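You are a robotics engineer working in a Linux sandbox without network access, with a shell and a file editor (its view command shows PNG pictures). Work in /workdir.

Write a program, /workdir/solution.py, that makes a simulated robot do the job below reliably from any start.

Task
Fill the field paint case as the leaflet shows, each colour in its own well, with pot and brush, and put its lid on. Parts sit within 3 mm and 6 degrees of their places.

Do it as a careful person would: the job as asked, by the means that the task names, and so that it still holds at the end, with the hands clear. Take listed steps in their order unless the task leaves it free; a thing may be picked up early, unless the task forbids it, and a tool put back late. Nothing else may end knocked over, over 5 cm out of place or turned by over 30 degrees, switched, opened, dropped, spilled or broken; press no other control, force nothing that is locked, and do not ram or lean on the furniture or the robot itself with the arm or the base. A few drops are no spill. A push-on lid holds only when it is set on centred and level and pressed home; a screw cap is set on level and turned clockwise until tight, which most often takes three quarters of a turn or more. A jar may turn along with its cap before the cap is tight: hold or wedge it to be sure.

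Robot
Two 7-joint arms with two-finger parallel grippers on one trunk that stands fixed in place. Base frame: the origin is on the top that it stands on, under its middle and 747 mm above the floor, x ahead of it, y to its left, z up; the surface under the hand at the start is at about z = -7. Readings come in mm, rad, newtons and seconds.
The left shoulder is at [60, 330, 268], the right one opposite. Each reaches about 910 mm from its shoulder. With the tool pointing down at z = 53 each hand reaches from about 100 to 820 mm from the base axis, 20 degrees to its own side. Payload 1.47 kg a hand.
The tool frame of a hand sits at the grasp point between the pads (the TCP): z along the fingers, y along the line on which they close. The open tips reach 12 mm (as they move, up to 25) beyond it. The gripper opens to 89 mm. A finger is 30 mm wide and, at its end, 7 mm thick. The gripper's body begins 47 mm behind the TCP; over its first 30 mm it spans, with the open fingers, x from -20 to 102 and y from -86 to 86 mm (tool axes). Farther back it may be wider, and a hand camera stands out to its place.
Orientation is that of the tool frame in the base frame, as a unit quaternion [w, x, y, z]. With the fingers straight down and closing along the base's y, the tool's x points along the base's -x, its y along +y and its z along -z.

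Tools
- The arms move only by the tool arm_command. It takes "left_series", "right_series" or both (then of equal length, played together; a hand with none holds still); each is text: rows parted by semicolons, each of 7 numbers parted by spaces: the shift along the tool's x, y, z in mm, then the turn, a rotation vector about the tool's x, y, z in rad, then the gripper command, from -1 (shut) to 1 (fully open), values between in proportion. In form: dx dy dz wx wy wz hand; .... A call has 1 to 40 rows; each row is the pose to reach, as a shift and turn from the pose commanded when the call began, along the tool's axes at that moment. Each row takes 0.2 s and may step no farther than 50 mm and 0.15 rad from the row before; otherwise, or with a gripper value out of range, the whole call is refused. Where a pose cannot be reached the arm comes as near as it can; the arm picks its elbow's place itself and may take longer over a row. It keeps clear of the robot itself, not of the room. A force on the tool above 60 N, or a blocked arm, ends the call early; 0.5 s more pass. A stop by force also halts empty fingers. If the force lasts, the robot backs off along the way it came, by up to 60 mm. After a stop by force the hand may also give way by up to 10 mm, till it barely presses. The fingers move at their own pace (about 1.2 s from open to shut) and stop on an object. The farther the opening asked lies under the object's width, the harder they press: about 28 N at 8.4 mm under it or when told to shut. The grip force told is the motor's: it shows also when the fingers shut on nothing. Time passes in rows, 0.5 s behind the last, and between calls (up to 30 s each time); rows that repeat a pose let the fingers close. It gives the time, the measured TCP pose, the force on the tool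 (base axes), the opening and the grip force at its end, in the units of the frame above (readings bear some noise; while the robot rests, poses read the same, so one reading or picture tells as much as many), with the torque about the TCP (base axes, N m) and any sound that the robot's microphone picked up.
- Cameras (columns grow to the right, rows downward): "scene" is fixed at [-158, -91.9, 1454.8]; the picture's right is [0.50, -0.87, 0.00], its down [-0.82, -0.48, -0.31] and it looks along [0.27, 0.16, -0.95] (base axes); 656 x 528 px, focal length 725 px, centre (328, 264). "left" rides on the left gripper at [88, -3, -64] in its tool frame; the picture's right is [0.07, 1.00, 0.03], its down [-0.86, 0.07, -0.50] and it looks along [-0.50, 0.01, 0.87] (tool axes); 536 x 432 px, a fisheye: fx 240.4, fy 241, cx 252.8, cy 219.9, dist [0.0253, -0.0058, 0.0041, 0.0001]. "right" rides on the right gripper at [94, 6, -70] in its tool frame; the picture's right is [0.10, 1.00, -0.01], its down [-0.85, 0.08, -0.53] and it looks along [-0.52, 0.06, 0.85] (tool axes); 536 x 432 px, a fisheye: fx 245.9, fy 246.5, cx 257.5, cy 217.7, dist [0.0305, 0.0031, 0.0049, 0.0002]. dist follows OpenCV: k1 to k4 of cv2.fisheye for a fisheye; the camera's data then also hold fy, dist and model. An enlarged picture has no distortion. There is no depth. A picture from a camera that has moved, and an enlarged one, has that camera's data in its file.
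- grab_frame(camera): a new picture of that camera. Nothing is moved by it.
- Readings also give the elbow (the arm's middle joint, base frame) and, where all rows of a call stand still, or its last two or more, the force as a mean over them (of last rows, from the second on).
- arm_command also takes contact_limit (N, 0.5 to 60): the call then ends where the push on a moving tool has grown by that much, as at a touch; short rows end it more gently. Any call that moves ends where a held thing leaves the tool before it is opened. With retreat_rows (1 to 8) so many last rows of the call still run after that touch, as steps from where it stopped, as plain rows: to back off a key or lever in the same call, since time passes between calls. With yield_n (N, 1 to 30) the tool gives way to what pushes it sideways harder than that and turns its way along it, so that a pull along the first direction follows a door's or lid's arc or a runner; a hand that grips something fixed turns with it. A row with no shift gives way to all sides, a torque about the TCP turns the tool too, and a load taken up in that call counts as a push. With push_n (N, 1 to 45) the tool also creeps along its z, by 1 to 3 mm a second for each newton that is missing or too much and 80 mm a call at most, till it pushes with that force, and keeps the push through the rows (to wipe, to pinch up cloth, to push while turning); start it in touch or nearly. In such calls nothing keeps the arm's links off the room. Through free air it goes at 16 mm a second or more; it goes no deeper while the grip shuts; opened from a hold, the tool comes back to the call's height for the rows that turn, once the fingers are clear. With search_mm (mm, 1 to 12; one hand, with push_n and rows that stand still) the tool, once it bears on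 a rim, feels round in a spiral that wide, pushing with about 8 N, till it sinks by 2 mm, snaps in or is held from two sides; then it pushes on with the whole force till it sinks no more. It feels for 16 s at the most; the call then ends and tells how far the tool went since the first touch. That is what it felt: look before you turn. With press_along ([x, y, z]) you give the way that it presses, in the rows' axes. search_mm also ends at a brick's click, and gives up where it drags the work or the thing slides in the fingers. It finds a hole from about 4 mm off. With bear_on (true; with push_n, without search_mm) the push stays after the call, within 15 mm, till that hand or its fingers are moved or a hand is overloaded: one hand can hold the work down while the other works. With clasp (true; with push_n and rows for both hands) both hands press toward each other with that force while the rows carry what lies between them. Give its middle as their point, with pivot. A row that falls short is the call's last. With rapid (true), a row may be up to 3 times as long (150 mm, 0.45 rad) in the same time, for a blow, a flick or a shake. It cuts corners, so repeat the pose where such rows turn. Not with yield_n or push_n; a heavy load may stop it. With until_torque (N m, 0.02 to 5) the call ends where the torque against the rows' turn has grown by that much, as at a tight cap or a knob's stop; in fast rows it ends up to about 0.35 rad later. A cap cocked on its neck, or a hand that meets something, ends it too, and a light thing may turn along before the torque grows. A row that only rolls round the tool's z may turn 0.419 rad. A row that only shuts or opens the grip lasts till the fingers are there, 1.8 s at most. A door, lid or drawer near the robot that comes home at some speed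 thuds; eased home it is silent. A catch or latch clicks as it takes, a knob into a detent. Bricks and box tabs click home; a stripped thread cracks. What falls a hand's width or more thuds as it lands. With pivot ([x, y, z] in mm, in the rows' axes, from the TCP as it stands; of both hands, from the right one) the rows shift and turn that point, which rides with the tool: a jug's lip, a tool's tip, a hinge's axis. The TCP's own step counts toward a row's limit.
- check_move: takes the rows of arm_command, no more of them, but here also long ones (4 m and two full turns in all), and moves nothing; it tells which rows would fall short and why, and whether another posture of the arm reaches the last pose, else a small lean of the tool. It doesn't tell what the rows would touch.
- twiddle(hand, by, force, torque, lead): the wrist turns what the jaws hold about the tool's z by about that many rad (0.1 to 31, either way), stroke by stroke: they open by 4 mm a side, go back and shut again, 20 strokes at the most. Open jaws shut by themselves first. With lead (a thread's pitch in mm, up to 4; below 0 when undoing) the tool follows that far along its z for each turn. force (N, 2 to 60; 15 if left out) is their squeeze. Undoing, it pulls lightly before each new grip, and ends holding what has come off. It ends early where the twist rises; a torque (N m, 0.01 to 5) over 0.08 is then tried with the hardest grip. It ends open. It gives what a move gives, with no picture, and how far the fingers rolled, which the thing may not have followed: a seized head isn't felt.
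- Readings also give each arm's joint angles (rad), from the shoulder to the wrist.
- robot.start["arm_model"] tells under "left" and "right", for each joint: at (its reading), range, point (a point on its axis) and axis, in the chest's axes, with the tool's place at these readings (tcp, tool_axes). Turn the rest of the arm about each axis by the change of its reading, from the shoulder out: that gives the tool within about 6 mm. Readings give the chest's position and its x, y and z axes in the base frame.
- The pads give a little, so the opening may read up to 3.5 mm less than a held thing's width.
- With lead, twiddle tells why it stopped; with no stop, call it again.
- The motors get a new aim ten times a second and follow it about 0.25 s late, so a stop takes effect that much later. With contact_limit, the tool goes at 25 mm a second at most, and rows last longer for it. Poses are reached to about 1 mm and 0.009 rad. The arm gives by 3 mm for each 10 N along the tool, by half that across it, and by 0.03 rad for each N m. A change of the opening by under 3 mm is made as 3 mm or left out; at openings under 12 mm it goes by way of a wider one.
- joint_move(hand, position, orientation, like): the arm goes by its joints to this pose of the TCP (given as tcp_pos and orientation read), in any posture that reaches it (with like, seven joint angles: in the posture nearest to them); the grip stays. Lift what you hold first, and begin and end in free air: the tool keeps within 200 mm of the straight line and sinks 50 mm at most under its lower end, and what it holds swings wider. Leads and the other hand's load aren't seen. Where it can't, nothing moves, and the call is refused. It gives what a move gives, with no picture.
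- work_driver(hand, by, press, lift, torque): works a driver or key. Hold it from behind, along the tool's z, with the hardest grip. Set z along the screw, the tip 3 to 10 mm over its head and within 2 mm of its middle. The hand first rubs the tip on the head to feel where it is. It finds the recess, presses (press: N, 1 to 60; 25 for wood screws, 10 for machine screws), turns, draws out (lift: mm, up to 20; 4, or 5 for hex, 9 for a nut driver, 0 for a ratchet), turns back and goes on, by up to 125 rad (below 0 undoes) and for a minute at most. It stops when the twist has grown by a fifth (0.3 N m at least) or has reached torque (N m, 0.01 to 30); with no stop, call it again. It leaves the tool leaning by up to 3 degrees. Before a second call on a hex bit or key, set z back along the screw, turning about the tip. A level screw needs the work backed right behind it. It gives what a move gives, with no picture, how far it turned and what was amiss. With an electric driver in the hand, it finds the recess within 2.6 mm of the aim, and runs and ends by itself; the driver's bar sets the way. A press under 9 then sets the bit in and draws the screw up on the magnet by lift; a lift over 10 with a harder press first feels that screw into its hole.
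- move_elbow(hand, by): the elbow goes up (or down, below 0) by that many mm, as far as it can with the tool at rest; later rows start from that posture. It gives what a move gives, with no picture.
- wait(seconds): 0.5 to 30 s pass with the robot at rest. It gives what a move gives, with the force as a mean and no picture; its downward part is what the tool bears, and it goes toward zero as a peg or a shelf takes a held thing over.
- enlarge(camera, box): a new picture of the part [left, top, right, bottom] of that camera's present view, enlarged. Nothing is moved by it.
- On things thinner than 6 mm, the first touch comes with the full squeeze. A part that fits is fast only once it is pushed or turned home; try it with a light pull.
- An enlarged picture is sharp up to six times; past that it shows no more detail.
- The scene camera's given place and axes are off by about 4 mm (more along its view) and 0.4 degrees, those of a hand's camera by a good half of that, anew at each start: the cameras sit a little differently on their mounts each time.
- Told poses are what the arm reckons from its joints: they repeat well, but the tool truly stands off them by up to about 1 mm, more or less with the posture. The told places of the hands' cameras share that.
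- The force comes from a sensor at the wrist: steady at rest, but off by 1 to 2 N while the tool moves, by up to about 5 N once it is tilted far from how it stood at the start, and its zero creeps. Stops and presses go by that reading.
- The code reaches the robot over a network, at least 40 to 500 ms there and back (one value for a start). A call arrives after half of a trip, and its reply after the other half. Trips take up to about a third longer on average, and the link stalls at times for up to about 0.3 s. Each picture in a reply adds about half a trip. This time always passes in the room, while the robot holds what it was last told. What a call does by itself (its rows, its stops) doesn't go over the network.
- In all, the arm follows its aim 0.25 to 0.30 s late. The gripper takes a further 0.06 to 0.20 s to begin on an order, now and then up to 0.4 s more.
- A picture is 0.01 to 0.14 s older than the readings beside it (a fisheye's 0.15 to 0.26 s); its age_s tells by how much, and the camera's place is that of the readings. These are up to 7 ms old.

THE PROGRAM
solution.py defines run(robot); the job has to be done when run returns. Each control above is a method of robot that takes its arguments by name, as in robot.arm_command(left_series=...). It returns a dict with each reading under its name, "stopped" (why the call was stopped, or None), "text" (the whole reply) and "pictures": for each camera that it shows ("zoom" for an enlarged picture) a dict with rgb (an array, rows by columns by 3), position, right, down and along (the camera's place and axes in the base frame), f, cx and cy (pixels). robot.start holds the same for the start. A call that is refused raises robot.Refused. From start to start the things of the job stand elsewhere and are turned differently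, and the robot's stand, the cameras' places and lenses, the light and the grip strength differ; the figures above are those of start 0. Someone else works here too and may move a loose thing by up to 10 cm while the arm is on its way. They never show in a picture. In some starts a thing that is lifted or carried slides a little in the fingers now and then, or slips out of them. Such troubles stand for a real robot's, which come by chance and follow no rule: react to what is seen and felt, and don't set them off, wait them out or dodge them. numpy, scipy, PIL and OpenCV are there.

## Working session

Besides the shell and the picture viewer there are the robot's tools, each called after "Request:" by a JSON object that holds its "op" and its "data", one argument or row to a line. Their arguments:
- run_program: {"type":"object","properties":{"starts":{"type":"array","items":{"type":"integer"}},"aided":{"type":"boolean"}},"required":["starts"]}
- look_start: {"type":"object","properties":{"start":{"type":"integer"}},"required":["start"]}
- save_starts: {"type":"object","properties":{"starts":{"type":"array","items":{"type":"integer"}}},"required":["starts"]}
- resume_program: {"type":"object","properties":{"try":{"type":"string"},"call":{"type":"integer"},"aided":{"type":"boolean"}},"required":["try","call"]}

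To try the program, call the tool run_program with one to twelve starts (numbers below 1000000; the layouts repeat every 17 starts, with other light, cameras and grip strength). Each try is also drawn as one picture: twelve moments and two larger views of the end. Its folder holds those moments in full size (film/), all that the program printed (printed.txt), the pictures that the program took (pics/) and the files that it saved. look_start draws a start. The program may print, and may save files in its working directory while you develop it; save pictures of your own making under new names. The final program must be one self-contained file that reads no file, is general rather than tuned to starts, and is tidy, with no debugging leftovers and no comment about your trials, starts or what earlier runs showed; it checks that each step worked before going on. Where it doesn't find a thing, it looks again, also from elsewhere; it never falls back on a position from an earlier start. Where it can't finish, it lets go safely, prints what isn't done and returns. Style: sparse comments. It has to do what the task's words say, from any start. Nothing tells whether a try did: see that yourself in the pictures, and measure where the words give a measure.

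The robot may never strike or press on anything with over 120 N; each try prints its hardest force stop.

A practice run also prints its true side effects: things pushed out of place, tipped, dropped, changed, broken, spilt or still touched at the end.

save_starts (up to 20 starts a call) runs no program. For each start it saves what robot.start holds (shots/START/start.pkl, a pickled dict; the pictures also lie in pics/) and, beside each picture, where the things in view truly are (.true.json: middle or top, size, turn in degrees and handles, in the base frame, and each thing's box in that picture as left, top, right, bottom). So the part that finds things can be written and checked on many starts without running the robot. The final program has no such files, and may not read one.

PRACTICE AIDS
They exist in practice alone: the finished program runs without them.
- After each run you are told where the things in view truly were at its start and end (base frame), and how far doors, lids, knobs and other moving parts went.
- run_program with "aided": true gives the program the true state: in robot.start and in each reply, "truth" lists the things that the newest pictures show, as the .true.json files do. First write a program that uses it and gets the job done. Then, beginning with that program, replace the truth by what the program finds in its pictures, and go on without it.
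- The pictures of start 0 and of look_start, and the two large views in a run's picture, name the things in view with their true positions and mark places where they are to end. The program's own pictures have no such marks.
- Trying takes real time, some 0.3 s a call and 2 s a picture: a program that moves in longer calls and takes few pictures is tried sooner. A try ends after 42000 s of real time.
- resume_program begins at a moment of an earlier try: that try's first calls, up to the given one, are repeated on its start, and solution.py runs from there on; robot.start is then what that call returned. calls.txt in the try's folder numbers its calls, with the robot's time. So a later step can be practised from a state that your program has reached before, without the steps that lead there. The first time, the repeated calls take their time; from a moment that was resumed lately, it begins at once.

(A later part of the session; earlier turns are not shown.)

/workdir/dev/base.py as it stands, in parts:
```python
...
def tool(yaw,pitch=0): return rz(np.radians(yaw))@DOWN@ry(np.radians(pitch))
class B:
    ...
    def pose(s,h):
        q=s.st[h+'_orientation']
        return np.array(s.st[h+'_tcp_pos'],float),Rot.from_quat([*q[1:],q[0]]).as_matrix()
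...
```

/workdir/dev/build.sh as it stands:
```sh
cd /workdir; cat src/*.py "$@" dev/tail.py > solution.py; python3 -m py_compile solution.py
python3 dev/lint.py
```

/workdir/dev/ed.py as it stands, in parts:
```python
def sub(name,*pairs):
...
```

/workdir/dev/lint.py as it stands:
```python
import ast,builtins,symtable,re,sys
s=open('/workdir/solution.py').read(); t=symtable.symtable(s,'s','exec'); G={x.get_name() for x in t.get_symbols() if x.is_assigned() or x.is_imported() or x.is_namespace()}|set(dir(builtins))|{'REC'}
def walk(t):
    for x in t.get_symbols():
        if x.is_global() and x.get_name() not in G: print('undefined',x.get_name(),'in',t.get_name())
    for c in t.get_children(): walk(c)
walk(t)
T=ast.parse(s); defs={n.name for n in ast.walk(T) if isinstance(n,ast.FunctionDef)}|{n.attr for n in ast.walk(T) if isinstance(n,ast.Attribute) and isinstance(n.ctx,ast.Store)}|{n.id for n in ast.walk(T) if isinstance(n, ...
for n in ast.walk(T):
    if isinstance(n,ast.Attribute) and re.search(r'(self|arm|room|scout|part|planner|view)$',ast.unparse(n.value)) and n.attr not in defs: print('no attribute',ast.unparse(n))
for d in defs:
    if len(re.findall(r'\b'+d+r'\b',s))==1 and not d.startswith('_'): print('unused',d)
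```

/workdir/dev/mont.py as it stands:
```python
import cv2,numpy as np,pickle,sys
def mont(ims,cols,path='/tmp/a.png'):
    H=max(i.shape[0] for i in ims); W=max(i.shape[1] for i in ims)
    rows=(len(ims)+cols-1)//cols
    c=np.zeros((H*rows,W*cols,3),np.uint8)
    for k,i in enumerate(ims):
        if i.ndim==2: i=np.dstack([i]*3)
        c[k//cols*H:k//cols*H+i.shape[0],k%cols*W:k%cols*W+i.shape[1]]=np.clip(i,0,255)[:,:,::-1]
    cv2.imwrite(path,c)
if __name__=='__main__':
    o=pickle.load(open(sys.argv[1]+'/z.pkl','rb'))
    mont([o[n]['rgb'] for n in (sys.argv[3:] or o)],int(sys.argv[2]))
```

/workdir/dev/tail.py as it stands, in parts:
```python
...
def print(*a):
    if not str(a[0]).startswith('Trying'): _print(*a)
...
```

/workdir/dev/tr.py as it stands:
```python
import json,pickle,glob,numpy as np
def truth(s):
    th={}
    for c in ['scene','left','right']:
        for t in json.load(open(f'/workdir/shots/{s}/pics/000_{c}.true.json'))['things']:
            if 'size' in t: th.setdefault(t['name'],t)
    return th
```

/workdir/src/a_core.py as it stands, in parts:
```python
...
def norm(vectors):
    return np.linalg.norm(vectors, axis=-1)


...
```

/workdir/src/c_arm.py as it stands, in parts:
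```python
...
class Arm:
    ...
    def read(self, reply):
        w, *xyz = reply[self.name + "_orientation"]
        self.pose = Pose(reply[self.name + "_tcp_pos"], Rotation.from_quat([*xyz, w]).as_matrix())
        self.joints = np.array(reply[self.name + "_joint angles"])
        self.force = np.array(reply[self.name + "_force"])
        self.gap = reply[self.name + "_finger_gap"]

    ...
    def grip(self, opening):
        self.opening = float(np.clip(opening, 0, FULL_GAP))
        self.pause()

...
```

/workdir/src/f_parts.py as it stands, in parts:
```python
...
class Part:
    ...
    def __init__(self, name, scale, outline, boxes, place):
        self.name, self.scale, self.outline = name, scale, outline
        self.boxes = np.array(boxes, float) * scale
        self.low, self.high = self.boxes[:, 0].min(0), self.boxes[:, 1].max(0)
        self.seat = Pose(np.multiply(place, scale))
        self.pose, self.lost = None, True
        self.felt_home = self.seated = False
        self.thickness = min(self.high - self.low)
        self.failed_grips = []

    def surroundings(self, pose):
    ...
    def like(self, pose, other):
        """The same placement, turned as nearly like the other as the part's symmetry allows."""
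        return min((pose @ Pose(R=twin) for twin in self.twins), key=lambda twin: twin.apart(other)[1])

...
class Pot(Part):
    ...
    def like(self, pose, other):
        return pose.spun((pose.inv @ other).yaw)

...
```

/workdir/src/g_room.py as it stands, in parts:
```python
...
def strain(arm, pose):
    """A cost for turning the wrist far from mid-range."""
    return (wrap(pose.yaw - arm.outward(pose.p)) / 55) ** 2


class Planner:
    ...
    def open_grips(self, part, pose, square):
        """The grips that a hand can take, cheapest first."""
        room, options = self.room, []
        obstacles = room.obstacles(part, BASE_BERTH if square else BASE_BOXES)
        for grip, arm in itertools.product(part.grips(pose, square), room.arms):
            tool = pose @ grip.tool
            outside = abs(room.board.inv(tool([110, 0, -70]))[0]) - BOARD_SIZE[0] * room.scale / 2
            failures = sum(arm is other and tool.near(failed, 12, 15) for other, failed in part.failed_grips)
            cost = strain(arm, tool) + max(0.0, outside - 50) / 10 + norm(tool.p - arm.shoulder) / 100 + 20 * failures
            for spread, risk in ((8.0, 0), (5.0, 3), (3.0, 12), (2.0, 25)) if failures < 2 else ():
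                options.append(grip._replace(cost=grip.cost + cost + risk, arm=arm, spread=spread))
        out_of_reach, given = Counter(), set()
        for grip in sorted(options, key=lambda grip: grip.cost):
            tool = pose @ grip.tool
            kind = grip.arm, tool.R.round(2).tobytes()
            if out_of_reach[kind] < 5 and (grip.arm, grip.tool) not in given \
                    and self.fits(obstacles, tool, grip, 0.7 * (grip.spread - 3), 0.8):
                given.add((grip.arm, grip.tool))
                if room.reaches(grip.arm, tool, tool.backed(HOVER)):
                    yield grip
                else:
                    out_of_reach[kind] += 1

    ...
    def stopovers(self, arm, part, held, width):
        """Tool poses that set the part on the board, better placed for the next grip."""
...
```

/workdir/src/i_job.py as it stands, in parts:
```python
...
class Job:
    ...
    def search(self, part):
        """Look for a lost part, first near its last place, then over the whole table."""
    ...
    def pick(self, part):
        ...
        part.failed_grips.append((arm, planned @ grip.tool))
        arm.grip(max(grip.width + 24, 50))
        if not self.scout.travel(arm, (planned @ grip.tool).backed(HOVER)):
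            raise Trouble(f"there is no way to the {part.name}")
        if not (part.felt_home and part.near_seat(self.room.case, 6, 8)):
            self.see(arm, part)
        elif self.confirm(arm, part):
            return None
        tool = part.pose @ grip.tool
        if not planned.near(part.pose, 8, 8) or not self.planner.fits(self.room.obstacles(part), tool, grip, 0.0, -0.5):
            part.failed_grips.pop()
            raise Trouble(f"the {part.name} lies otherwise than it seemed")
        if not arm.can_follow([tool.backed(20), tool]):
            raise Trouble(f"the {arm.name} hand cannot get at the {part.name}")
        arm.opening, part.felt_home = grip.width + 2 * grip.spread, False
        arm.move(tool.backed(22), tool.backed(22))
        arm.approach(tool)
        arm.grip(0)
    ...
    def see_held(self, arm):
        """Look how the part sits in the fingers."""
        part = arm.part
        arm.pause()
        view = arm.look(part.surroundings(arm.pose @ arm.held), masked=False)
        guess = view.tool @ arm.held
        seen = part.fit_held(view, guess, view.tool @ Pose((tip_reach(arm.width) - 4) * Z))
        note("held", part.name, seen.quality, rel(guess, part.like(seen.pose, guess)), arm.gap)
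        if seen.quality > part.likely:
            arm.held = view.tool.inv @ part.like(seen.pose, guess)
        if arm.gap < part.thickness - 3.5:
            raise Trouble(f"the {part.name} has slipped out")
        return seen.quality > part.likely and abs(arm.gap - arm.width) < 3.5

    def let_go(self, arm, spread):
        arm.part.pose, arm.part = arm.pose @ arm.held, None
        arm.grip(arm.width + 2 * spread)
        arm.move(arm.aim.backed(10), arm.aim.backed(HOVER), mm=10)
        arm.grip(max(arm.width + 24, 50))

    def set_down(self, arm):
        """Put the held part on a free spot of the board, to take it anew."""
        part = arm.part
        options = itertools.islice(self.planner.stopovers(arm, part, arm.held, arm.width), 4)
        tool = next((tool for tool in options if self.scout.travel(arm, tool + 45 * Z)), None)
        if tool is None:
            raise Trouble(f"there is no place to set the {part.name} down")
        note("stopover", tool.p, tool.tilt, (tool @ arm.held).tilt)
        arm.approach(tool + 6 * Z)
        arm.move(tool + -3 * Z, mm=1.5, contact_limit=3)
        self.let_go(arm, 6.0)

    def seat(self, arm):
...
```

```bash
cd /workdir && cat src/c_arm.py src/h_scout.py
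```

```text
# ---------------------------------------------------------------- the arms

def camera_pose(picture):
    axes = np.array([picture["right"], picture["down"], picture["along"]], float).T
    return Pose(picture["position"], Rotation.from_matrix(axes).as_matrix())


class Arm:
    def __init__(self, robot, name):
        self.robot, self.name = robot, name
        model, chest = robot.start["arm_model"][name], np.array(robot.start["chest position"])
        self.rest, self.limits = np.array(model["at"]), np.array(model["range"])
        self.pivots, self.axes = np.array(model["point"]) + chest, unit(np.array(model["axis"]))
        self.shoulder, self.sense = self.pivots[0], np.sign(self.axes[0, 2])
        self.read(robot.start)
        self.rest_pose = self.aim = self.pose
        self.opening, self.parked, self.way_back = FULL_GAP, False, []
        self.part = self.held = self.width = None
        self.lens = robot.start["pictures"][name]
        self.told_mount = self.mount = self.pose.inv @ camera_pose(self.lens)

    def read(self, reply):
        w, *xyz = reply[self.name + "_orientation"]
        self.pose = Pose(reply[self.name + "_tcp_pos"], Rotation.from_quat([*xyz, w]).as_matrix())
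        self.joints = np.array(reply[self.name + "_joint angles"])
        self.force = np.array(reply[self.name + "_force"])
        self.gap = reply[self.name + "_finger_gap"]

    def forward(self, joints):
        """Tool pose, joint pivots and joint axes at these angles."""
        frame, pivots, axes = Pose(), [], []
        for pivot, axis, angle in zip(self.pivots, self.axes, joints - self.rest):
            pivots.append(frame(pivot))
            axes.append(frame.R @ axis)
            R = turn(axis * angle)
            frame = frame @ Pose(pivot - R @ pivot, R)
        return frame @ self.rest_pose, np.array(pivots), np.array(axes)

    def outward(self, point):
        """The tool's yaw that keeps the wrist mid-range, with the camera away from the shoulder."""
        return bearing(point - self.shoulder) + 180

    def solve(self, goal, margin=0.03):
        """Joint angles for this tool pose with the elbow up, or None."""
        heading = bearing(goal.backed(250).p - self.shoulder)
        roll = wrap(heading + 180 - goal.yaw)
        joints = np.array([self.sense * np.radians(heading), 0, 0, 2.3, 0, 0.85, self.sense * np.radians(roll)])
        moving = [0, 1, 3, 4, 5, 6]
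        for _ in range(25):
            pose, pivots, axes = self.forward(joints)
            miss = np.r_[(goal.p - pose.p) / 300, turn_vector(goal.R @ pose.R.T)]
            if norm(miss) < 1e-3:
                joints[6] = np.radians(wrap(np.degrees(joints[6])))
                inside = (joints > self.limits[:, 0] + margin) & (joints < self.limits[:, 1] - margin)
                return joints if inside.all() and abs(joints[6]) < 2.85 and joints[3] > 0.5 else None
            slopes = np.c_[np.cross(axes, pose.p - pivots) / 300, axes][moving].T
            change = np.linalg.solve(slopes.T @ slopes + 1e-3 * np.eye(6), slopes.T @ miss)
            joints[moving] += change / max(1.0, abs(change).max() / 0.5)
        return None

    def series(self, path, opening=None):
        grip = np.clip(2 * (opening or self.opening) / FULL_GAP - 1, -1, 1)
        rows = [self.aim.inv @ pose for pose in path]
        text = ";".join(" ".join(f"{v:.5f}" for v in (*row.p, *turn_vector(row.R), grip)) for row in rows)
        return {self.name + "_series": text}

    def play(self, path, **options):
        """Run these rows; tells whether a contact limit ended them."""
        for first in range(0, len(path), 40):
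            rows = path[first:first + 40]
            reply = self.robot.arm_command(**self.series(rows), **options)
            self.read(reply)
            stopped = reply["stopped"]
            if stopped and "row's line" in stopped:
                line = [self.aim] + steps(self.aim, rows, 0.2, 1.0)
                self.aim = min(line, key=lambda pose: norm(pose.p - self.pose.p))
                return True
            if stopped or not self.pose.near(rows[-1], 4 + 0.7 * norm(self.force), 4):
                self.aim = self.pose
                raise Trouble(stopped or f"the {self.name} hand fell short")
            self.aim = rows[-1]
        return False

    def move(self, *goals, mm=30.0, degrees=8.0, **options):
        return self.play(steps(self.aim, goals, mm, degrees), **options)

    def approach(self, goal):
        if self.move(goal, mm=5.0, contact_limit=7):
            raise Trouble(f"the {self.name} hand met something")

    def pause(self):
        self.play([self.aim])

    def grip(self, opening):
        self.opening = float(np.clip(opening, 0, FULL_GAP))
        self.pause()

    def body(self, pose):
        """The blocks of the hand and its load."""
        hand = blocks(finger_boxes(self.gap) + HAND_BOXES, pose)
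        return np.concatenate([hand, blocks(self.part.boxes, pose @ self.held)]) if self.part else hand

    def can_follow(self, path):
        """Whether the arm gets along these poses, clear of the robot itself."""
        path = path[::-1][::int(np.ceil(len(path) / 40))][::-1]
        try:
            return "fall short" not in self.robot.check_move(**self.series(path))["text"]
        except self.robot.Refused:
            return False

    def may_stand(self, pose, opening=None):
        """Whether any posture brings the tool there, clear of the robot itself."""
        return "no clear posture" not in self.robot.check_move(**self.series([pose], opening))["text"]

    def glide(self, poses, *onward):
        """Go along these poses by rows, if the arm can and gets onward from there; tells whether it went."""
        path = steps(self.aim, poses, mm=35)
        possible = self.can_follow([*path, *onward])
        if possible:
            self.play(path)
        return possible

    def back_out(self):
        """A hand that went sideways into a narrow place leaves it the way it came."""
        way, self.way_back = self.way_back, []
        return bool(way) and self.glide(way)

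    def swing(self, goal, joints):
        """Go by the joints, through free air; tells whether there was a way."""
        x, y, z, w = Rotation.from_matrix(goal.R).as_quat().tolist()
        try:
            reply = self.robot.joint_move(hand=self.name, position=goal.p.tolist(),
                                          orientation=[w, x, y, z], like=joints.tolist())
        except self.robot.Refused:
            return False
        self.read(reply)
        self.aim = goal
        if reply["stopped"] or not self.pose.near(goal, 5, 3):
            self.aim = self.pose
            raise Trouble(reply["stopped"] or f"the {self.name} hand fell short")
        return True

    def station(self, heading, radius, z):
        """A tool pose about the shoulder; the heading counts toward the other arm."""
        place = self.shoulder * [1, 1, 0] + radius * about(Z, self.sense * heading) @ X + z * Z
        return Pose(place, about(Z, self.outward(place)) @ FINGERS_DOWN)

    def front_heading(self, pose):
        """The heading over the open table that is nearest to that of the pose."""
        return np.clip(self.sense * bearing(pose.p - self.shoulder), -60, 45)

    def viewpoint(self, target, distance, yaw, pitch, slant=18.0):
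        """The tool pose whose camera has the target at this distance, slant degrees off the tool's axis."""
        R = about(Z, yaw) @ FINGERS_DOWN @ about(Y, pitch)
        return Pose(target - R @ (self.mount.p + distance * about(Y, -slant) @ Z), R)

    def fisheye(self, flat):
        radius = np.maximum(norm(flat), 1e-9)[:, None]
        angle = np.arctan(radius)
        bent = angle * (1 + sum(k * angle ** (2 * n + 2) for n, k in enumerate(self.lens["dist"])))
        return flat * bent / radius * [self.lens["f"], self.lens["fy"]] + [self.lens["cx"], self.lens["cy"]]

    def look(self, points, masked=True):
        """An enlarged picture that takes in these points, as far as the camera sees them."""
        local = (self.pose @ self.mount).inv(points)
        flat = np.clip(local[:, :2] / np.maximum(local[:, 2:], 1.0), [-1.3, -1.1], [1.3, 0.9])
        middle = (flat.min(0) + flat.max(0)) / 2
        half = np.maximum(np.ptp(flat, axis=0) / 2, 0.2)
        return self.picture(middle - half, middle + half, masked)

    def picture(self, low, high, masked=True):
        a, b, c, d = self.fisheye(corners(low, high))
        rows, columns = self.lens["rgb"].shape[:2]
        box = max(a[0], b[0], 0), max(a[1], c[1], 0), min(c[0], d[0], columns), min(b[1], d[1], rows)
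        picture = self.robot.enlarge(camera=self.name, box=[int(round(v)) for v in box])["pictures"]["zoom"]
        tool = camera_pose(picture) @ self.told_mount.inv
        view = View(picture, tool @ self.mount, tool)
        if masked:
            view.hide_boxes(finger_boxes(self.gap) + [PALM_BOX], tool)
        if masked and self.part:
            view.hide_boxes([(self.part.low, self.part.high)], tool @ self.held)
        return view


# ---------------------------------------------------------------- moving about and looking

LOOKS = (350, (0, 45, -45, 90, -90, 135, -135)), (300, (70, -70, 115, -115, 20, -20))


class Scout:
    """Takes the hands about the room and keeps its picture up to date."""

    def __init__(self, room):
        self.room = room

    def park(self, arm):
        room = self.room
        outward = np.clip(560 - room.sideways(arm.shoulder), -20, 300) if room.case else 0
        if not arm.parked:
            goal = arm.station(-np.degrees(np.arcsin(outward / 330)), 330, 240)
            if not self.go(arm, goal):
                raise Trouble(f"the {arm.name} arm cannot make room")
            arm.parked = True

    def follow(self, arm, goal, by_joints):
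        route = self.room.route(arm, goal, by_joints)
        if route is None:
            return False
        arm.parked = False
        if by_joints:
            risen = arm.aim.near(route[0][0], 1, 1) or arm.glide([route[0][0]])
            arrived = risen and all(arm.swing(*stop) for stop in route[1:])
        else:
            arrived = arm.glide([pose for pose, _ in route], goal)
        if arrived and not arm.aim.near(goal, 1, 1):
            arrived = arm.can_follow([goal])
            if arrived:
                arm.way_back = [goal, arm.aim] if norm((goal.p - arm.aim.p)[:2]) > 60 else []
                arm.approach(goal)
        return arrived

    def go(self, arm, goal):
        """By preference a load goes low and by rows, an empty hand high and by the joints."""
        arm.back_out()
        return any(self.follow(arm, goal, by_joints) for by_joints in (not arm.part, bool(arm.part)))

    def travel(self, arm, goal):
        """Go there with the other arm out of the way; tells whether there was a way."""
        if not self.room.reaches(arm, goal):
            return False
        self.park(self.room.other(arm))
        return arm.may_stand(goal) and self.go(arm, goal)

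    def face(self, target, distance, yaws=LOOKS[0][1], pitches=(10, 0, 20, -10, 30, -20, -30), arms=None):
        """Bring a hand's camera before the target, by the earliest choices that work; gives that arm, or None."""
        arms = sorted(arms or self.room.arms, key=lambda arm: norm(arm.shoulder - target))
        ranks = itertools.product(range(len(arms)), range(len(yaws)), range(len(pitches)))
        for rank in sorted(ranks, key=lambda rank: np.dot(rank, (6, 0.5, 1))):
            arm, yaw, pitch = arms[rank[0]], yaws[rank[1]], pitches[rank[2]]
            goal = arm.viewpoint(target, distance, arm.outward(target) + yaw, pitch)
            if clearance(arm.body(goal), self.room.keep_out(arm, berth=WIDE_BERTH)) > 0 and self.travel(arm, goal):
                arm.grip(arm.opening if arm.part else FULL_GAP)
                return arm
        return None

    def case_edges(self):
        room = self.room
        return case_outline(room.scale, [part.seat.p[:2] / room.scale for part in room.parts if part.seated])

    def fit_case(self, views, middle, radius, yaws, give):
        outline = self.case_edges()
        places = likely_places(views, outline, middle[2], middle - radius, middle + radius, 2.5, yaws)
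        return best_of(outline.fit(views, place, (12, 6, 3, 1.5, 1), give) for place in places)

    def overviews(self):
        """Wide pictures: about the case's last place, then of the whole table."""
        room = self.room
        arms = [room.carrier] if room.carrier else room.arms
        near = (self.face(room.case.p, *look, arms=arms) for look in (LOOKS if room.case else ()))
        far = (self.travel(arm, arm.station(heading, 470, 340)) and arm for heading in (40, 0) for arm in arms)
        for arm in filter(None, itertools.chain(near, far)):
            yield [arm.picture((left, -1.1), (left + 1.45, 0.35)) for left in (-1.3, -0.15)]

    def find_case(self):
        room = self.room
        middle = np.array([350, 0, room.case.p[2] if room.case else BOARD_THICK + CASE_FOOT])
        yaws = room.case.yaw + np.arange(-80, 81, 4) if room.case else range(0, 360, 4)
        for views in self.overviews():
            case, quality = self.fit_case(views, middle, np.array([280, 600, 0]), yaws, RESTING if room.board else LEVEL)
            note("find case", quality, case.p, case.yaw)
            if quality > 0.5:
                room.case, room.case_in_doubt = case, False
                return
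        raise Trouble("the case is not to be seen")

    def case_view(self, arm, margin=10.0):
        x, y = np.multiply(CASE_OUTER, self.room.scale) / 2 + margin
        return arm.look(self.room.case(corners([-x, -y, 0], [x, y, CASE_TOP])))

    def calibrate(self, arm, scale=None):
        """Measure the camera's mount on the empty case, by sight and then by touch."""
        room, views, poses = self.room, [], []
        for distance, yaws, pitches in ((330, (0, -30, 30, -70), (0, 10, -10, 20, -20, 30)),
                                        (190, (-75, -50), (0, -15, 15, -30)), (190, (0, -20), (-28, -15, 35)),
                                        (150, (0, 20), (0, 8, -8, 16, -16)), (190, (75, 50), (0, -15, 15, -30))):
            if self.face(room.case.p, distance, yaws, pitches, [arm]):
                view = self.case_view(arm)
                pose, quality = self.fit_case([view], room.case.p, 40, room.case.yaw + np.arange(-4, 5, 2), FREE)
                if quality > 0.6:
                    views.append(view)
                    poses.append(pose)
                    room.case = pose.levelled()
        if len(views) < 3:
            raise Trouble(f"the {arm.name} camera does not make out the case")
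        *result, miss = calibrate(views, poses, arm.mount, room.scale, scale)
        note("calib", arm.name, len(views), miss, result[2] * 246)
        if miss > 1.5:
            raise Trouble(f"the {arm.name} camera's views of the case disagree")
        arm.mount, room.case, room.scale = result
        arm.mount += self.height_error(arm) * Z

    def height_error(self, arm):
        """By how much the camera sees the case too high, as the finger tips feel it."""
        room = self.room
        arm.grip(14)
        pokes = [room.case @ Pose([x, y, tip_reach(arm.gap)], about(Z, spin) @ FINGERS_DOWN)
                 for x, y in ((75, -35), (84, 44)) for spin in (0, 180)]
        for poke in sorted(pokes, key=lambda poke: round(strain(arm, poke) / 3)):
            if room.reaches(arm, poke) and self.travel(arm, poke + HOVER * Z):
                poke = room.case.inv @ poke
                arm.pause()
                self.see_case(arm)
                poke = room.case @ poke
                arm.approach(poke + 8 * Z)
                touched = arm.move(poke + -5 * Z, mm=1.5, contact_limit=3)
                error = poke.p[2] - arm.pose.p[2]
                arm.move(poke + HOVER * Z)
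                if touched:
                    note("touch", error)
                    room.case += -error * Z
                    return error
        return 0.0

    def see_case(self, arm):
        room, view = self.room, self.case_view(arm)
        for part in room.parts:
            if not part.lost and part is not arm.part:
                view.hide_boxes(part.boxes, room.place(part))
        guess = room.case
        for least in (0.6, 0.45):
            case, quality = self.case_edges().fit([view], guess, (4, 2, 1, 0.6), LEVEL)
            note("case", quality, rel(room.case, case))
            if quality > least and abs(case.p[2] - room.case.p[2]) < 4:
                room.case = case
                return
            guess = self.fit_case([view], room.case.p, 25, room.case.yaw + np.arange(-8, 9, 2), RESTING)[0]
        room.case_in_doubt = True
        raise Trouble("the case is not where it was")

    def examine(self, arm, part, place, give=NEARBY):
        """The sightings of such a part in a close picture of that place, best first."""
        view = arm.look(part.surroundings(place))
        for other in self.room.parts:
            if other.seated and other is not part and type(other) is type(part):
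                view.hide(self.room.place(other)(corners(other.high * [-1, -1, 1], other.high)), 1.0)
        foot = place.at_height(place(corners(part.low, part.high))[:, 2].min()).p
        guesses = [place, *part.guesses(view, foot, part.margin)]
        sightings = sorted((part.fit(view, guess, give) for guess in guesses), key=lambda seen: -seen.quality)
        note("exam", part.name, place.p, sightings[0].quality, sightings[0].pose.tilt, rel(place, sightings[0].pose))
        return [seen for seen in sightings if seen.quality > part.sure and not self.is_mirage(part, seen)]

    def is_mirage(self, part, seen):
        """Print on the leaflet and the pattern of the empty wells can look like parts."""
        room = self.room
        if not isinstance(part, Pan) or not room.in_case(seen.pose.p):
            return room.leaflet.inv(seen.pose.p)[2] < 0
        top = seen.pose(PAN_RIM * Z)
        ray = top - seen.view.camera.p
        spot = room.case.inv(top + ray * (room.case.p[2] - 1.5 - top[2]) / ray[2])
        lengthwise = abs(seen.pose.R[:, 1] @ room.case.R[:, 0]) < 0.12
        on_well = lengthwise and norm(np.multiply(WELLS, room.scale) - spot[:2]).min() < 3.5
        return seen.quality < 0.62 and (on_well or seen.pose.tilt > 50)

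    def scan(self, target, kinds, distance, yaws):
        """Look the table over around the target. Gives the picture, and what it shows that was not known."""
        arm = self.face(target, distance, yaws)
        if arm is None:
            return None, []
        view = arm.look(np.array([target + point for point, _ in circle(0.48 * distance)]))
        found = []
        for kind in kinds:
            known = [self.room.place(part).p for part in self.room.parts if type(part) is type(kind) and not part.lost]
            rough = [kind.fit(view, guess) for guess in kind.guesses(view, target, 0.5 * distance)]
            for seen in sorted(rough, key=lambda seen: -seen.quality):
                apart = [norm(view.project(place) - view.project(seen.pose.p)) / view.density(place) for place in known]
                if seen.quality > kind.likely and min(apart, default=99) > 8 and not self.is_mirage(kind, seen):
                    known.append(seen.pose.p)
                    close = [new for new in self.examine(arm, kind, seen.pose) if norm(new.pose.p - seen.pose.p) < 20]
                    found += [(kind, new) for new in close[:1]]
        return view, found

    def table_places(self, second_look):
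        columns, rows = ((-450, -225, 0, 225, 450), (-220, -10, 170)) if second_look else ((-340, -110, 120, 350), (-140, 105))
        places = [self.room.case([x, y, -CASE_FOOT]) for k, x in enumerate(columns) for y in rows[::(-1) ** k]]
        return [np.maximum(place, [100, -2e3, -2e3]) for place in places]

    def survey(self):
        """Find the board and every part; gives the sightings of the pans."""
        room, views, pans, others = self.room, [], [], {}
        pan, *singles = room.parts[len(WELLS) - 1:]
        for second_look in (False, True):
            for target in self.table_places(second_look):
                wanted = [part for part in singles if part not in others or others[part].quality < 0.7]
                if second_look and len(pans) >= len(WELLS) and len(others) == len(singles):
                    break
                view, found = self.scan(target, [pan] + wanted, *LOOKS[second_look])
                views += [view] if view else []
                for kind, seen in found:
                    if kind is not pan:
                        others[kind] = max(seen, others.get(kind, seen), key=lambda seen: seen.quality)
                    elif not room.in_case(seen.pose.p):
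                        same = [old for old in pans if norm((old.pose.p - seen.pose.p)[:2]) < 11]
                        pans = [old for old in pans if all(old is not twin for twin in same)]
                        pans.append(max(same + [seen], key=lambda seen: seen.quality))
        self.find_board(views)
        for part, seen in others.items():
            self.record(part, seen)
        self.find_clutter(views, [(pan, seen.pose) for seen in pans] + [(part, part.pose) for part in others])
        return pans

    def record(self, part, seen):
        inside = self.room.in_case(seen.pose.p)
        if part.felt_home or not inside:
            seen = part.squared(seen)
        seen = seen._replace(pose=part.like(seen.pose, (part.pose or seen.pose).levelled()))
        part.pose, part.lost = seen.pose if part.felt_home and inside else self.room.settled(part, seen), False

    def find_board(self, views):
        room = self.room
        room.board_top = room.case.p[2] - CASE_FOOT * room.scale
        room.table_top = room.board_top - BOARD_THICK * room.scale
        outline = board_outline(room.scale)
        places = likely_places(views, outline, room.board_top, room.case.p - 120, room.case.p + 120, 4.0,
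                               room.case.yaw + np.arange(-15, 16, 1.0))
        room.board, quality = best_of(outline.fit(views, place, (10, 5, 2.5), RESTING) for place in places)
        note("board", quality, rel(room.case, room.board))
        if quality < 0.3:
            raise Trouble("the board under the case is not to be made out")

    def find_clutter(self, views, known):
        """Note the wooden bits on the board, such as the brush's rests, as obstacles."""
        room, cell, height = self.room, 2.0, 10.0
        xs, ys = (np.arange(12 - half, half - 12, cell) for half in np.multiply(BOARD_SIZE, room.scale) / 2)
        places = room.board(grid(xs, ys, [height - 2])).reshape(len(xs), len(ys), 3)
        votes = np.zeros(places.shape[:2])
        for view in views:
            view.hide(room.case(corners([-125, -80, -CASE_FOOT], [125, 80, CASE_TOP]) * room.scale))
            for part, pose in known:
                view.hide(pose(corners(part.low, part.high)), 1.0)
            pixels = view.project(places)
            shown, warmth = view.shows(pixels), sample(view.warm, pixels)
            if shown.any():
                votes += shown * np.sign(warmth - np.median(warmth[shown]) - 22)
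        _, _, patches, _ = cv2.connectedComponentsWithStats(np.uint8(votes > 0))
        for y, x, length, width, area in patches[1:]:
            if 3 <= area < 150:
                low = np.array([xs[x] - cell / 2, ys[y] - cell / 2, 0])
                room.clutter.append(blocks([(low, low + [width * cell, length * cell, height])], room.board))
        note("clutter", [c[0, :2, :2].ravel().round() for c in room.clutter])

    def read_leaflet(self):
        """Gives the wells' colours, and whether the brush's tip points to the pot."""
        room = self.room
        for x, distance in ((165, 260), (165, 340), (30, 320), (-110, 320), (300, 320), (-250, 320)):
            target = room.case([x, 265, 30])
            for arm in sorted(room.arms, key=lambda arm: norm(arm.shoulder - target)):
                yaw = wrap(room.case.yaw + 90 - arm.outward(target))
                if self.face(target, distance, yaw + np.array([0, 25, -25, 50, -50]), (-24, -14, -4), [arm]):
                    plan = read_plan(arm.picture((-0.5, -0.6), (0.5, 0.3)))
                    if plan:
                        colours, tip_to_pot, room.leaflet = plan
                        note("leaflet", tip_to_pot, rel(room.case, room.leaflet))
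                        return colours, tip_to_pot
        raise Trouble("the leaflet's picture from above is not to be seen")
```

```bash
cd /workdir && cat dev/lib.py dev/tail.py dev/sum.py; grep -n "calib\|scale" runs/026_start23/notes.txt | head; for s in 20 21 22 23 25 26 27 29 31 32 33 34; do grep -h "calib" runs/026_start$s/notes.txt | cut -c1-200 | head -3; done
```

```text
import glob,sys,pickle
sys.path.insert(0,'/workdir/dev')
from mont import mont
from tr import truth
exec(''.join(open(f).read() for f in sorted(glob.glob('/workdir/src/*.py'))))
np.set_printoptions(precision=2,suppress=True,linewidth=170)
class Fake:
    Refused=KeyError
    def __init__(s,n): s.start=pickle.load(open(f'/workdir/shots/{n}/start.pkl','rb'))
def load_view(k):
    v=View(k,Pose(*k['cam']),Pose(*k['tool'])); v.hidden=np.unpackbits(k['hidden'])[:v.hidden.size].reshape(v.hidden.shape).copy(); v.tag=k['tag']; v.raw=k['rgb']; v.arm=k['arm']; return v
class End(BaseException): pass
class Replay:
    """feeds a run's recorded replies; VIEWS[call] = View"""
    class Refused(Exception): pass
    def __init__(s,run,upto=10**6):
        s.run=run; s.start,s.log=pickle.load(open(run+'/log.pkl','rb')); s.n=0; s.upto=upto
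        s.pics=iter(sorted(glob.glob(run+'/pics/*_zoom.png'),key=lambda f:int(f.split('/')[-1].split('_')[0])))
    def __getattr__(s,name):
        def f(**k):
            if s.n>=min(len(s.log),s.upto): raise End('end')
            n,k0,r=s.log[s.n]; s.n+=1
            if n!=name: raise End(f'diverged at {s.n}: {n} vs {name}')
            if isinstance(r,str): raise s.Refused(r)
            if name=='enlarge': r=dict(r,pictures={'zoom':dict(r['pictures']['zoom'],rgb=cv2.imread(next(s.pics))[:,:,::-1].copy())})
            return r
        return f
def replay(run,upto=10**6,own=True,show=False,keep=0,extra=''):
    """own: use the run's solution.py, else the present one. Gives globals, with ROOM, VIEWS, FRAMES (locals by function name)."""
    text=open(run+'/solution.py' if own else '/workdir/solution.py').read().split('# ---- dev recorder')[0]
    R=Replay(run,upto); G={'VIEWS':{}}; exec(compile(text+extra,'sol','exec'),G)
    G['Job'].finish=lambda s:0
    G['rel']=rel; G['note']=lambda *a: show and print('#%d'%R.n,*['%.2f'%v if isinstance(v,float) else v for v in a])
    init=G['View'].__init__; rinit=G['Room'].__init__
    def i2(self,p,*a):
        init(self,p,*a); self.raw=p['rgb']
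        if R.n>=keep: G['VIEWS'][R.n]=self
    def r2(self,*a): rinit(self,*a); G['ROOM']=self
    G['View'].__init__=i2; G['Room'].__init__=r2
    try: G['run'](R)
    except End as e:
        print(e); tb=e.__traceback__; G['FRAMES']={}
        while tb: G['FRAMES'][tb.tb_frame.f_code.co_name]=dict(tb.tb_frame.f_locals); tb=tb.tb_next
    return G
def rel(a, b):
    d = a.inv @ b; return np.r_[d.p, np.degrees(turn_vector(d.R))].round(1)
def draw(v,outline=None,pose=None,reach=0.5):
    im=v.raw.copy(); im[v.hidden>0]//=2
    if outline:
        for q in v.project(pose(outline.visible(pose.inv(v.camera.p))[0])): cv2.circle(im,(int(q[0]*16),int(q[1]*16)),12,(255,0,0),-1,shift=4)
        for q in outline.match(v,pose,reach)[1]: cv2.circle(im,(int(q[0]*16),int(q[1]*16)),12,(0,255,0),-1,shift=4)
    return im
def logged_view(run,call,_c={}):
    """a View straight from the log, with the told camera pose"""
    if run not in _c: _c[run]=pickle.load(open(run+'/log.pkl','rb'))[1]
    log=_c[run]; pics=sorted(glob.glob(run+'/pics/*_zoom.png'),key=lambda f:int(f.split('/')[-1].split('_')[0]))
    idx=[i+1 for i,l in enumerate(log) if l[0]=='enlarge' and not isinstance(l[2],str)]; r=log[call-1][2]
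    p=dict(r['pictures']['zoom'],rgb=cv2.imread(pics[idx.index(call)])[:,:,::-1].copy()); v=View(p,camera_pose(p),None); v.raw=p['rgb']; v.truth={t['name']:t for t in r.get('truth') or []}; return v


# ---- dev recorder
import pickle as _pk, time as _tm, traceback as _tb, resource as _rs
np.set_printoptions(precision=2, suppress=True, linewidth=170)
def rel(a, b):
    d = a.inv @ b; return np.r_[d.p, np.degrees(turn_vector(d.R))].round(1)
def note(*a):
    _print('#%d t%.0f' % (len(REC.log), REC.t), *['%.2f' % v if isinstance(v, float) else v for v in a], file=REC.notes, flush=True)
class Rec:
    def __init__(s, robot):
        s._r = robot; s.start = robot.start; s.Refused = robot.Refused; s.log = []; s.truth = {}; s.t = 0; s._t(robot.start); s.notes = open('notes.txt', 'w')
    def _t(s, r):
        for t in r.get('truth') or []: s.truth[t['name']] = t
        s.t = r.get('t', s.t)
    def __getattr__(s, n):
        f = getattr(s._r, n)
        def g(**k):
            try: r = f(**k)
            except s.Refused as e:
                s.log.append((n, k, str(e))); note('REFUSED', n, e); raise
            s.log.append((n, k, {a: ({c: {x: y for x, y in p.items() if x != 'rgb'} for c, p in b.items()} if a == 'pictures' else b) for a, b in r.items()})); s._t(r)
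            if r.get('stopped') and 'as was asked' not in r['stopped']: note('STOP', r['stopped'][:150])
            if n == 'check_move' and 'fall short' in r['text']: note('CHECK', r['text'][:200].replace('\n', ' '))
            for key in r:
                if 'leant' in key or 'sound' in key or 'heard' in key: note('SOUND', key, r[key])
            return r
        return g
_run = run
_print = print
def print(*a):
    if not str(a[0]).startswith('Trying'): _print(*a)
def run(robot):
    global REC
    REC = Rec(robot); t = _tm.time()
    try: _run(REC)
    except Exception: note(_tb.format_exc()); print(_tb.format_exc()[-120:])
    finally:
        _pk.dump((dict(robot.start), REC.log), open('log.pkl', 'wb')); print('real %.0f s, cpu %.0f s, %d MB' % (_tm.time() - t, _tm.process_time(), _rs.getrusage(0).ru_maxrss / 1e3))
import sys,glob,re
for d in sorted(glob.glob('/workdir/runs/%03d_*'%int(sys.argv[1]))):
    if len(sys.argv)>2 and d.split('start')[-1] not in sys.argv[2:]: continue
    L=open(d+'/notes.txt').read().splitlines(); print('==',d.split('/')[-1],'seated',sum('SEATED' in l for l in L),L[-1][:80])
    last=None;n=0
    for l in L:
        if re.search('TROUBLE|ASKEW|STOP|REFUSED|SOUND|wiggle|stopover|Error',l):
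            key=l.split(' ',2)[-1]
            if key!=last and n<25: print('  ',l[:130]); n+=1
            last=key
2:#29 t26 calib right 5 0.42 254.77
5:#67 t63 calib left 5 0.46 254.77
#29 t39 calib right 5 0.42 249.82
#67 t93 calib left 5 0.61 249.82
#30 t27 calib right 5 0.48 244.67
#68 t64 calib left 5 0.43 244.67
#31 t32 calib left 5 0.56 249.49
#70 t74 calib right 5 0.58 249.49
#29 t26 calib right 5 0.42 254.77
#67 t63 calib left 5 0.46 254.77
#30 t34 calib right 5 0.49 248.52
#68 t79 calib left 5 0.45 248.52
#29 t31 calib right 5 0.42 245.22
#67 t74 calib left 5 0.39 245.22
#29 t27 calib right 5 0.68 256.02
#67 t64 calib left 5 0.56 256.02
#31 t38 calib left 5 0.46 241.84
#70 t85 calib right 5 0.45 241.84
#31 t35 calib left 5 0.66 245.21
#75 t84 calib right 5 0.39 245.21
#27 t37 calib left 5 0.37 257.20
#66 t88 calib right 5 0.42 257.20
#25 t25 calib right 5 0.45 256.18
#63 t61 calib left 5 0.54 256.18
#29 t27 calib right 5 0.40 254.87
#67 t64 calib left 5 0.44 254.87
```

```bash
cd /workdir; sed -n 1,8p runs/026_start23/notes.txt | cut -c1-150; grep -n "pan 2 \|pan 2$" runs/026_start23/notes.txt | head -30 | cut -c1-170; python3 - <<'E'
import glob,re,numpy as np
for d in sorted(glob.glob('/workdir/runs/02[56]_*')):
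    L=open(d+'/notes.txt').read().splitlines()
    out={'left':[], 'right':[]}; arm=None; first=False; touch=[]
    for l in L:
        if ' touch ' in l: touch.append(l.split()[-1])
        if ' calib ' in l: touch.append(l.split()[3][0])
        m=re.search(r'grip pan \d+ (\w+)',l)
        if m: arm=m.group(1); first=True
        m=re.search(r'held pan \d+ ([\d.]+) \[(.*)\]',l)
        if m and first:
            first=False; out[arm].append([float(m.group(1))]+[float(x) for x in m.group(2).split()])
    print(d[-11:],touch,*[(a,len(v),np.median(v,0)[[0,3]].round(2).tolist(),np.max(v,0)[3]) for a,v in out.items() if v])
E
```

```text
#5 t7 find case 0.64 [305.76  13.63  25.76] -100.06
#29 t26 calib right 5 0.42 254.77
#36 t33 case 0.87 [-0.3 -0.2  0.  -0.   0.  -0. ]
#39 t38 touch -0.32
#67 t63 calib left 5 0.46 254.77
#74 t72 case 0.81 [-0.1 -0.5  0.5 -0.  -0.  -0.2]
#77 t77 touch 0.52
#85 t89 leaflet True [161.9 273.   26.1  61.1   0.4   0.8]
48:#150 t131 assign pan 2 [ 206.5  -156.23   12.06] 0.00 0.84 [1.   0.56 0.28] [0.98 0.6  0.35]
62:#187 t171 grip pan 2 right 7.73 33.19 8.00 [   0.    0.  -23.   -0.   -0. -180.]
63:#194 t178 exam pan 2 [ 206.5  -156.23   12.06] 0.84 0.70 [ 1.1 -0.3  2.1 -0.2 -0.7  0.1]
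65:#204 t188 held pan 2 0.60 [ 0.8  0.   1.8  0.5  0.2 -0.7] 33.20
67:#207 t189 held pan 2 0.61 [ 0.1  0.   0.  -0.8 -0.1  0.8] 33.20
69:#221 t204 exam pan 2 [ 264.03 -165.06   13.19] 0.84 0.92 [ 0.7 -0.   1.   0.3 -1.2 -0.1]
70:#223 t204 grip pan 2 right 6.33 33.19 8.00 [   0.    0.  -23.   -0.   -0. -180.]
71:#229 t210 exam pan 2 [ 263.48 -165.53   12.06] 0.84 0.89 [ 1.1 -0.1  2.  -0.1 -0.9  0.1]
73:#239 t220 held pan 2 0.61 [ 0.4  0.   1.3  1.3  0.2 -1.2] 33.20
75:#242 t221 held pan 2 0.62 [ 0.1  0.   0.1 -0.6 -0.1  0.6] 33.20
77:#256 t236 exam pan 2 [ 263.86 -166.56   12.99] 0.84 0.94 [ 0.4  0.2  0.9 -0.7 -1.2  0.6]
78:#258 t236 grip pan 2 right 6.33 33.19 8.00 [   0.    0.  -23.   -0.   -0. -180.]
79:#264 t242 exam pan 2 [ 263.12 -166.98   12.06] 0.84 0.96 [ 1.3 -0.1  2.1 -0.1 -1.   0.1]
81:#274 t253 held pan 2 0.60 [ 0.7  0.   1.4  1.3  0.1 -1.2] 33.20
83:#277 t254 held pan 2 0.61 [ 0.  -0.  -0.  -0.3 -0.1  0.3] 33.20
85:#291 t269 exam pan 2 [ 263.27 -165.67   12.89] 0.84 0.92 [ 0.5 -0.3  1.2 -0.8 -1.1  0.8]
86:#293 t269 grip pan 2 right 6.33 33.19 8.00 [   0.    0.  -23.   -0.   -0. -180.]
87:#299 t274 exam pan 2 [ 262.75 -166.53   12.06] 0.84 0.99 [ 1.5  0.2  2.5 -0.2 -1.   0.1]
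89:#309 t284 held pan 2 0.66 [ 0.9 -0.   1.2  1.2  0.4 -0.8] 33.20
91:#312 t285 held pan 2 0.67 [-0.  -0.1 -0.1 -0.5 -0.   0.4] 33.20
93:#326 t299 exam pan 2 [ 263.52 -165.98   12.86] 0.84 0.94 [ 1.   0.6  1.1 -0.7 -1.2  0.4]
94:#328 t299 grip pan 2 right 6.33 33.19 8.00 [   0.    0.  -23.   -0.   -0. -180.]
95:#334 t305 exam pan 2 [ 262.92 -165.79   12.06] 0.84 1.02 [ 1.5 -0.1  1.9 -0.1 -1.   0.1]
97:#344 t316 held pan 2 0.61 [ 0.2  0.   1.3  1.2  0.2 -1.2] 33.20
99:#347 t317 held pan 2 0.62 [ 0.1  0.   0.  -0.4 -0.   0.3] 33.20
101:#361 t332 exam pan 2 [ 263.32 -166.01   13.15] 0.84 0.92 [ 1.1  0.1  0.8 -0.8 -1.1  0.9]
102:#363 t332 grip pan 2 right 6.33 33.19 8.00 [   0.    0.  -23.   -0.   -0. -180.]
103:#369 t337 exam pan 2 [ 263.09 -166.1    12.06] 0.84 0.97 [ 1.1  0.2  2.  -0.1 -1.   0.1]
105:#379 t347 held pan 2 0.64 [ 0.8 -0.   1.1  1.4  0.2 -1.1] 33.20
107:#382 t348 held pan 2 0.66 [-0.2 -0.  -0.2 -0.8  0.1  0.8] 33.20
025_start17 ['r', '-0.00', 'l', '-0.25'] ('left', 7, [0.73, 0.2], np.float64(0.6)) ('right', 7, [0.62, 0.2], np.float64(0.4))
025_start18 ['l', '-0.90', 'r', '-0.27'] ('left', 14, [0.62, 0.6], np.float64(0.9)) ('right', 2, [0.56, 0.5], np.float64(0.5))
025_start19 ['l', '-0.09', 'r', '-0.67'] ('left', 5, [0.68, -0.2], np.float64(0.7)) ('right', 11, [0.68, 0.7], np.float64(1.6))
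025_start28 ['r', '-0.31', 'l', '-0.32'] ('left', 7, [0.75, 0.4], np.float64(1.4)) ('right', 6, [0.59, 0.1], np.float64(0.4))
025_start30 ['l', '-0.50', 'r', '-0.06'] ('left', 5, [0.72, -0.3], np.float64(0.3)) ('right', 8, [0.64, 0.7], np.float64(1.6))
/025_start7 ['r', '-0.68', 'l', '-0.16'] ('left', 12, [0.72, 0.6], np.float64(1.0)) ('right', 2, [0.64, 0.55], np.float64(0.9))
026_start20 ['r', '-0.60', 'l', '-0.11'] ('left', 8, [0.7, 0.15], np.float64(0.5)) ('right', 6, [0.63, 0.45], np.float64(0.8))
026_start21 ['r', '-0.57', 'l', '0.04'] ('left', 9, [0.71, 0.4], np.float64(0.8)) ('right', 13, [0.62, 1.8], np.float64(2.2))
026_start22 ['l', '0.12', 'r', '-0.30'] ('left', 5, [0.71, 0.2], np.float64(0.5)) ('right', 10, [0.58, 0.45], np.float64(1.1))
026_start23 ['r', '-0.32', 'l', '0.52'] ('left', 6, [0.7, -0.25], np.float64(0.1)) ('right', 85, [0.61, 1.7], np.float64(2.5))
026_start25 ['r', '0.45', 'l', '0.47'] ('left', 7, [0.71, 0.9], np.float64(1.2)) ('right', 7, [0.59, 0.3], np.float64(0.9))
026_start26 ['r', '-0.35', 'l', '-0.57'] ('left', 10, [0.72, 0.6], np.float64(1.0)) ('right', 4, [0.66, 0.1], np.float64(0.9))
026_start27 ['r', '-0.00', 'l', '-0.40'] ('left', 9, [0.7, 0.4], np.float64(0.7)) ('right', 5, [0.57, 0.1], np.float64(0.4))
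026_start29 ['l', '0.36', 'r', '0.11'] ('left', 5, [0.7, -0.1], np.float64(0.5)) ('right', 8, [0.68, 0.25], np.float64(0.7))
026_start31 ['l', '-0.14', 'r', '0.53'] ('left', 13, [0.68, 0.0], np.float64(0.4)) ('right', 1, [0.55, 0.8], np.float64(0.8))
026_start32 ['l', '-1.28', 'r', '-0.65'] ('left', 9, [0.68, 0.8], np.float64(1.2)) ('right', 7, [0.63, 0.9], np.float64(1.7))
026_start33 ['r', '-0.46', 'l', '0.48'] ('left', 13, [0.74, 0.1], np.float64(0.4)) ('right', 6, [0.64, 0.85], np.float64(1.2))
026_start34 ['r', '-0.18', 'l', '-0.07'] ('left', 6, [0.72, 0.3], np.float64(1.0)) ('right', 8, [0.62, 0.45], np.float64(0.7))
```

```bash
cd /workdir && python3 - <<'E'
import glob,re,numpy as np
for d in sorted(glob.glob('/workdir/runs/02[56]_*')):
    L=open(d+'/notes.txt').read().splitlines()
    out={'left':[], 'right':[]}; arm=None; first=False; tot=0; ex=None; st=0
    for l in L:
        m=re.search(r'grip pan \d+ (\w+)',l)
        if m: arm=m.group(1); tot=0; st=1
        m=re.search(r'exam pan \d+ \[.*\] ([\d.]+) ([\d.]+) \[(.*)\]',l)
        if m and st==1: ex=float(m.group(3).split()[2]); st=2
        m=re.search(r'held pan \d+ ([\d.]+) \[(.*)\]',l)
        if m: tot+=float(m.group(2).split()[2])
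        m=re.search(r'pressed (-?[\d.]+) \[(.*)\]',l)
        if m and st==2: pr=float(m.group(1)); f=float(m.group(2).split()[2]); st=3
        m=re.search(r'SEATED pan \d+ \[(.*)\]',l)
        if m and st==3: out[arm].append([ex,tot,pr,f,float(m.group(1).split()[2])]); st=0
    print(d[-11:],*[(a[0],len(v),np.median(v,0).round(1).tolist()) for a,v in out.items() if v])
E
```

```text
025_start17 ('l', 7, [0.7, 0.2, -0.2, 1.0, 0.4]) ('r', 5, [0.5, 0.2, 0.0, 2.2, 0.1])
025_start18 ('l', 10, [1.6, 0.6, -0.6, 1.3, 0.4]) ('r', 2, [1.6, 0.5, -0.7, 1.4, 0.6])
025_start19 ('l', 4, [1.4, -0.2, -0.2, 0.8, 0.5]) ('r', 8, [1.9, 0.6, -0.6, 1.4, 0.4])
025_start28 ('l', 6, [1.0, 0.4, -0.1, 1.2, 0.4]) ('r', 6, [1.5, 0.1, -0.3, 0.9, 0.4])
025_start30 ('l', 4, [1.2, -0.4, -0.6, 1.6, 0.4]) ('r', 8, [1.4, 0.8, -0.4, 1.4, 0.2])
/025_start7 ('l', 10, [1.4, 0.6, -0.3, 1.3, 0.4]) ('r', 2, [0.8, 0.6, 0.2, 1.5, 0.6])
026_start20 ('l', 6, [1.2, 0.2, -0.0, 1.8, 0.4]) ('r', 6, [1.5, 0.4, -0.1, 0.7, 0.5])
026_start21 ('l', 8, [1.4, 0.4, -0.0, 1.3, 0.5]) ('r', 4, [1.7, 1.0, -0.6, 1.6, 0.2])
026_start22 ('l', 4, [1.2, 0.2, -0.3, 1.2, 0.4]) ('r', 8, [1.5, 0.4, -0.7, 1.1, 0.3])
026_start23 ('l', 6, [0.9, -0.2, -0.3, 1.2, 0.4]) ('r', 5, [2.2, 1.5, -0.5, 1.4, 0.3])
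026_start25 ('l', 7, [1.7, 0.9, -0.6, 2.2, 0.2]) ('r', 5, [1.2, 0.3, -0.1, 1.5, 0.3])
026_start26 ('l', 8, [1.2, 0.6, 0.1, 1.0, 0.4]) ('r', 4, [2.5, 0.1, 0.2, 0.9, 0.5])
026_start27 ('l', 7, [1.5, 0.4, -0.4, 1.3, 0.4]) ('r', 5, [1.3, 0.1, -0.5, 1.2, 0.2])
026_start29 ('l', 5, [1.1, -0.1, -0.2, 1.3, 0.2]) ('r', 7, [0.7, 0.2, -0.2, 1.0, 0.5])
026_start31 ('l', 12, [1.1, 0.0, -0.4, 1.0, 0.2])
026_start32 ('l', 7, [1.7, 0.8, -0.4, 1.2, 0.5]) ('r', 4, [1.6, 0.5, -0.4, 1.0, 0.6])
026_start33 ('l', 10, [1.0, 0.2, -0.1, 1.5, 0.4]) ('r', 2, [1.7, 0.8, -0.4, 1.9, 0.7])
026_start34 ('l', 6, [1.5, 0.3, -0.7, 1.2, 0.2]) ('r', 6, [1.7, 0.4, -0.4, 0.8, 0.3])
```

```bash
cd /workdir && cat dev/ed.py && python3 - <<'E'
exec(open('/workdir/dev/ed.py').read())
sub('c',("        self.part = self.held = self.width = None\n","        self.part = self.held = self.width = None\n        self.overreach = 0.0\n"))
sub('f',("        self.failed_grips = []\n","        self.failed_grips, self.stopovers = [], Counter()\n"))
sub('g',("            cost = strain(arm, tool) + max(0.0, outside - 50) / 10 + norm(tool.p - arm.shoulder) / 100 + 20 * failures\n",
"            cost = strain(arm, tool) + max(0.0, outside - 50) / 10 + norm(tool.p - arm.shoulder) / 100\n            cost += 20 * failures + 10 * max(0, part.stopovers[arm] - 2)\n"))
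sub('i',("        tool = part.pose @ grip.tool\n        if not planned.near","        tool = part.pose @ grip.tool + isinstance(part, Pan) * arm.overreach * Z\n        if not planned.near"),
('''        """Look how the part sits in the fingers."""''','''        """Look how the part sits in the fingers. A hand that takes pans too deeply learns to stay higher."""'''),
("""            arm.held = view.tool.inv @ part.like(seen.pose, guess)
""","""            arm.held = view.tool.inv @ part.like(seen.pose, guess)
            if isinstance(part, Pan):
                arm.overreach = np.clip(arm.overreach + np.clip((seen.pose.p - guess.p)[2] / 2, -0.5, 0.8), 0.0, 2.0)
"""),
("        self.let_go(arm, 6.0)\n","        part.stopovers[arm] += 1\n        self.let_go(arm, 6.0)\n"))
E
sh dev/build.sh; python3 dev/sum.py 26 32 20 | cut -c1-150
```

```text
def sub(name,*pairs):
    import glob
    p=glob.glob('/workdir/src/'+name+'*.py')[0]; s=open(p).read()
    for pair in pairs:
        if len(pair)==2:
            assert s.count(pair[0])==1,(s.count(pair[0]),pair[0]); s=s.replace(*pair)
        else:
            a=s.index(pair[0]); b=s.index(pair[1],a+1) if pair[1] else len(s); s=s[:a]+pair[2]+s[b:]
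    open(p,'w').write(s)
== 026_start20 seated 15 #796 t1164 SEATED lid [ 0.4 -0.8  0.7 -0.   0.   0. ]
   #322 t467 stopover [ 299.96 -252.12   35.63] 160.00 1.28
   #479 t714 TROUBLE the pan 9 is not where it was
   #568 t823 stopover [362.08 310.7   40.62] 160.00 10.05
== 026_start32 seated 15 #927 t1231 SEATED lid [ 0.3 -0.4  0.7 -0.  -0.   0.1]
   #234 t289 stopover [397.02 315.13  41.13] 160.00 10.00
   #297 t362 TROUBLE the left hand cannot get at the pan 4
   #352 t420 stopover [ 307.25 -190.68   36.61] 160.00 0.78
   #379 t460 STOP stopped in row 4 (left hand): the held thing left the tool; the commanded pose is now the measured one
   #379 t460 TROUBLE stopped in row 4 (left hand): the held thing left the tool; the commanded pose is now the measured one
   #481 t605 stopover [201.2  175.29  33.47] 180.00 0.10
   #587 t755 stopover [ 315.06 -291.69   41.43] 160.00 9.91
   #676 t886 TROUBLE the left hand cannot get at the pan 10
   #782 t1035 ASKEW pan 12 [ -1.1   0.1  -0.3   1.  168.2  -0.4]
   #921 t1220 wiggle 3.68 [-0.9 -1.5  7.7] [ 0.4 -0.6  3.7  0.2 -0.2  0. ]
```

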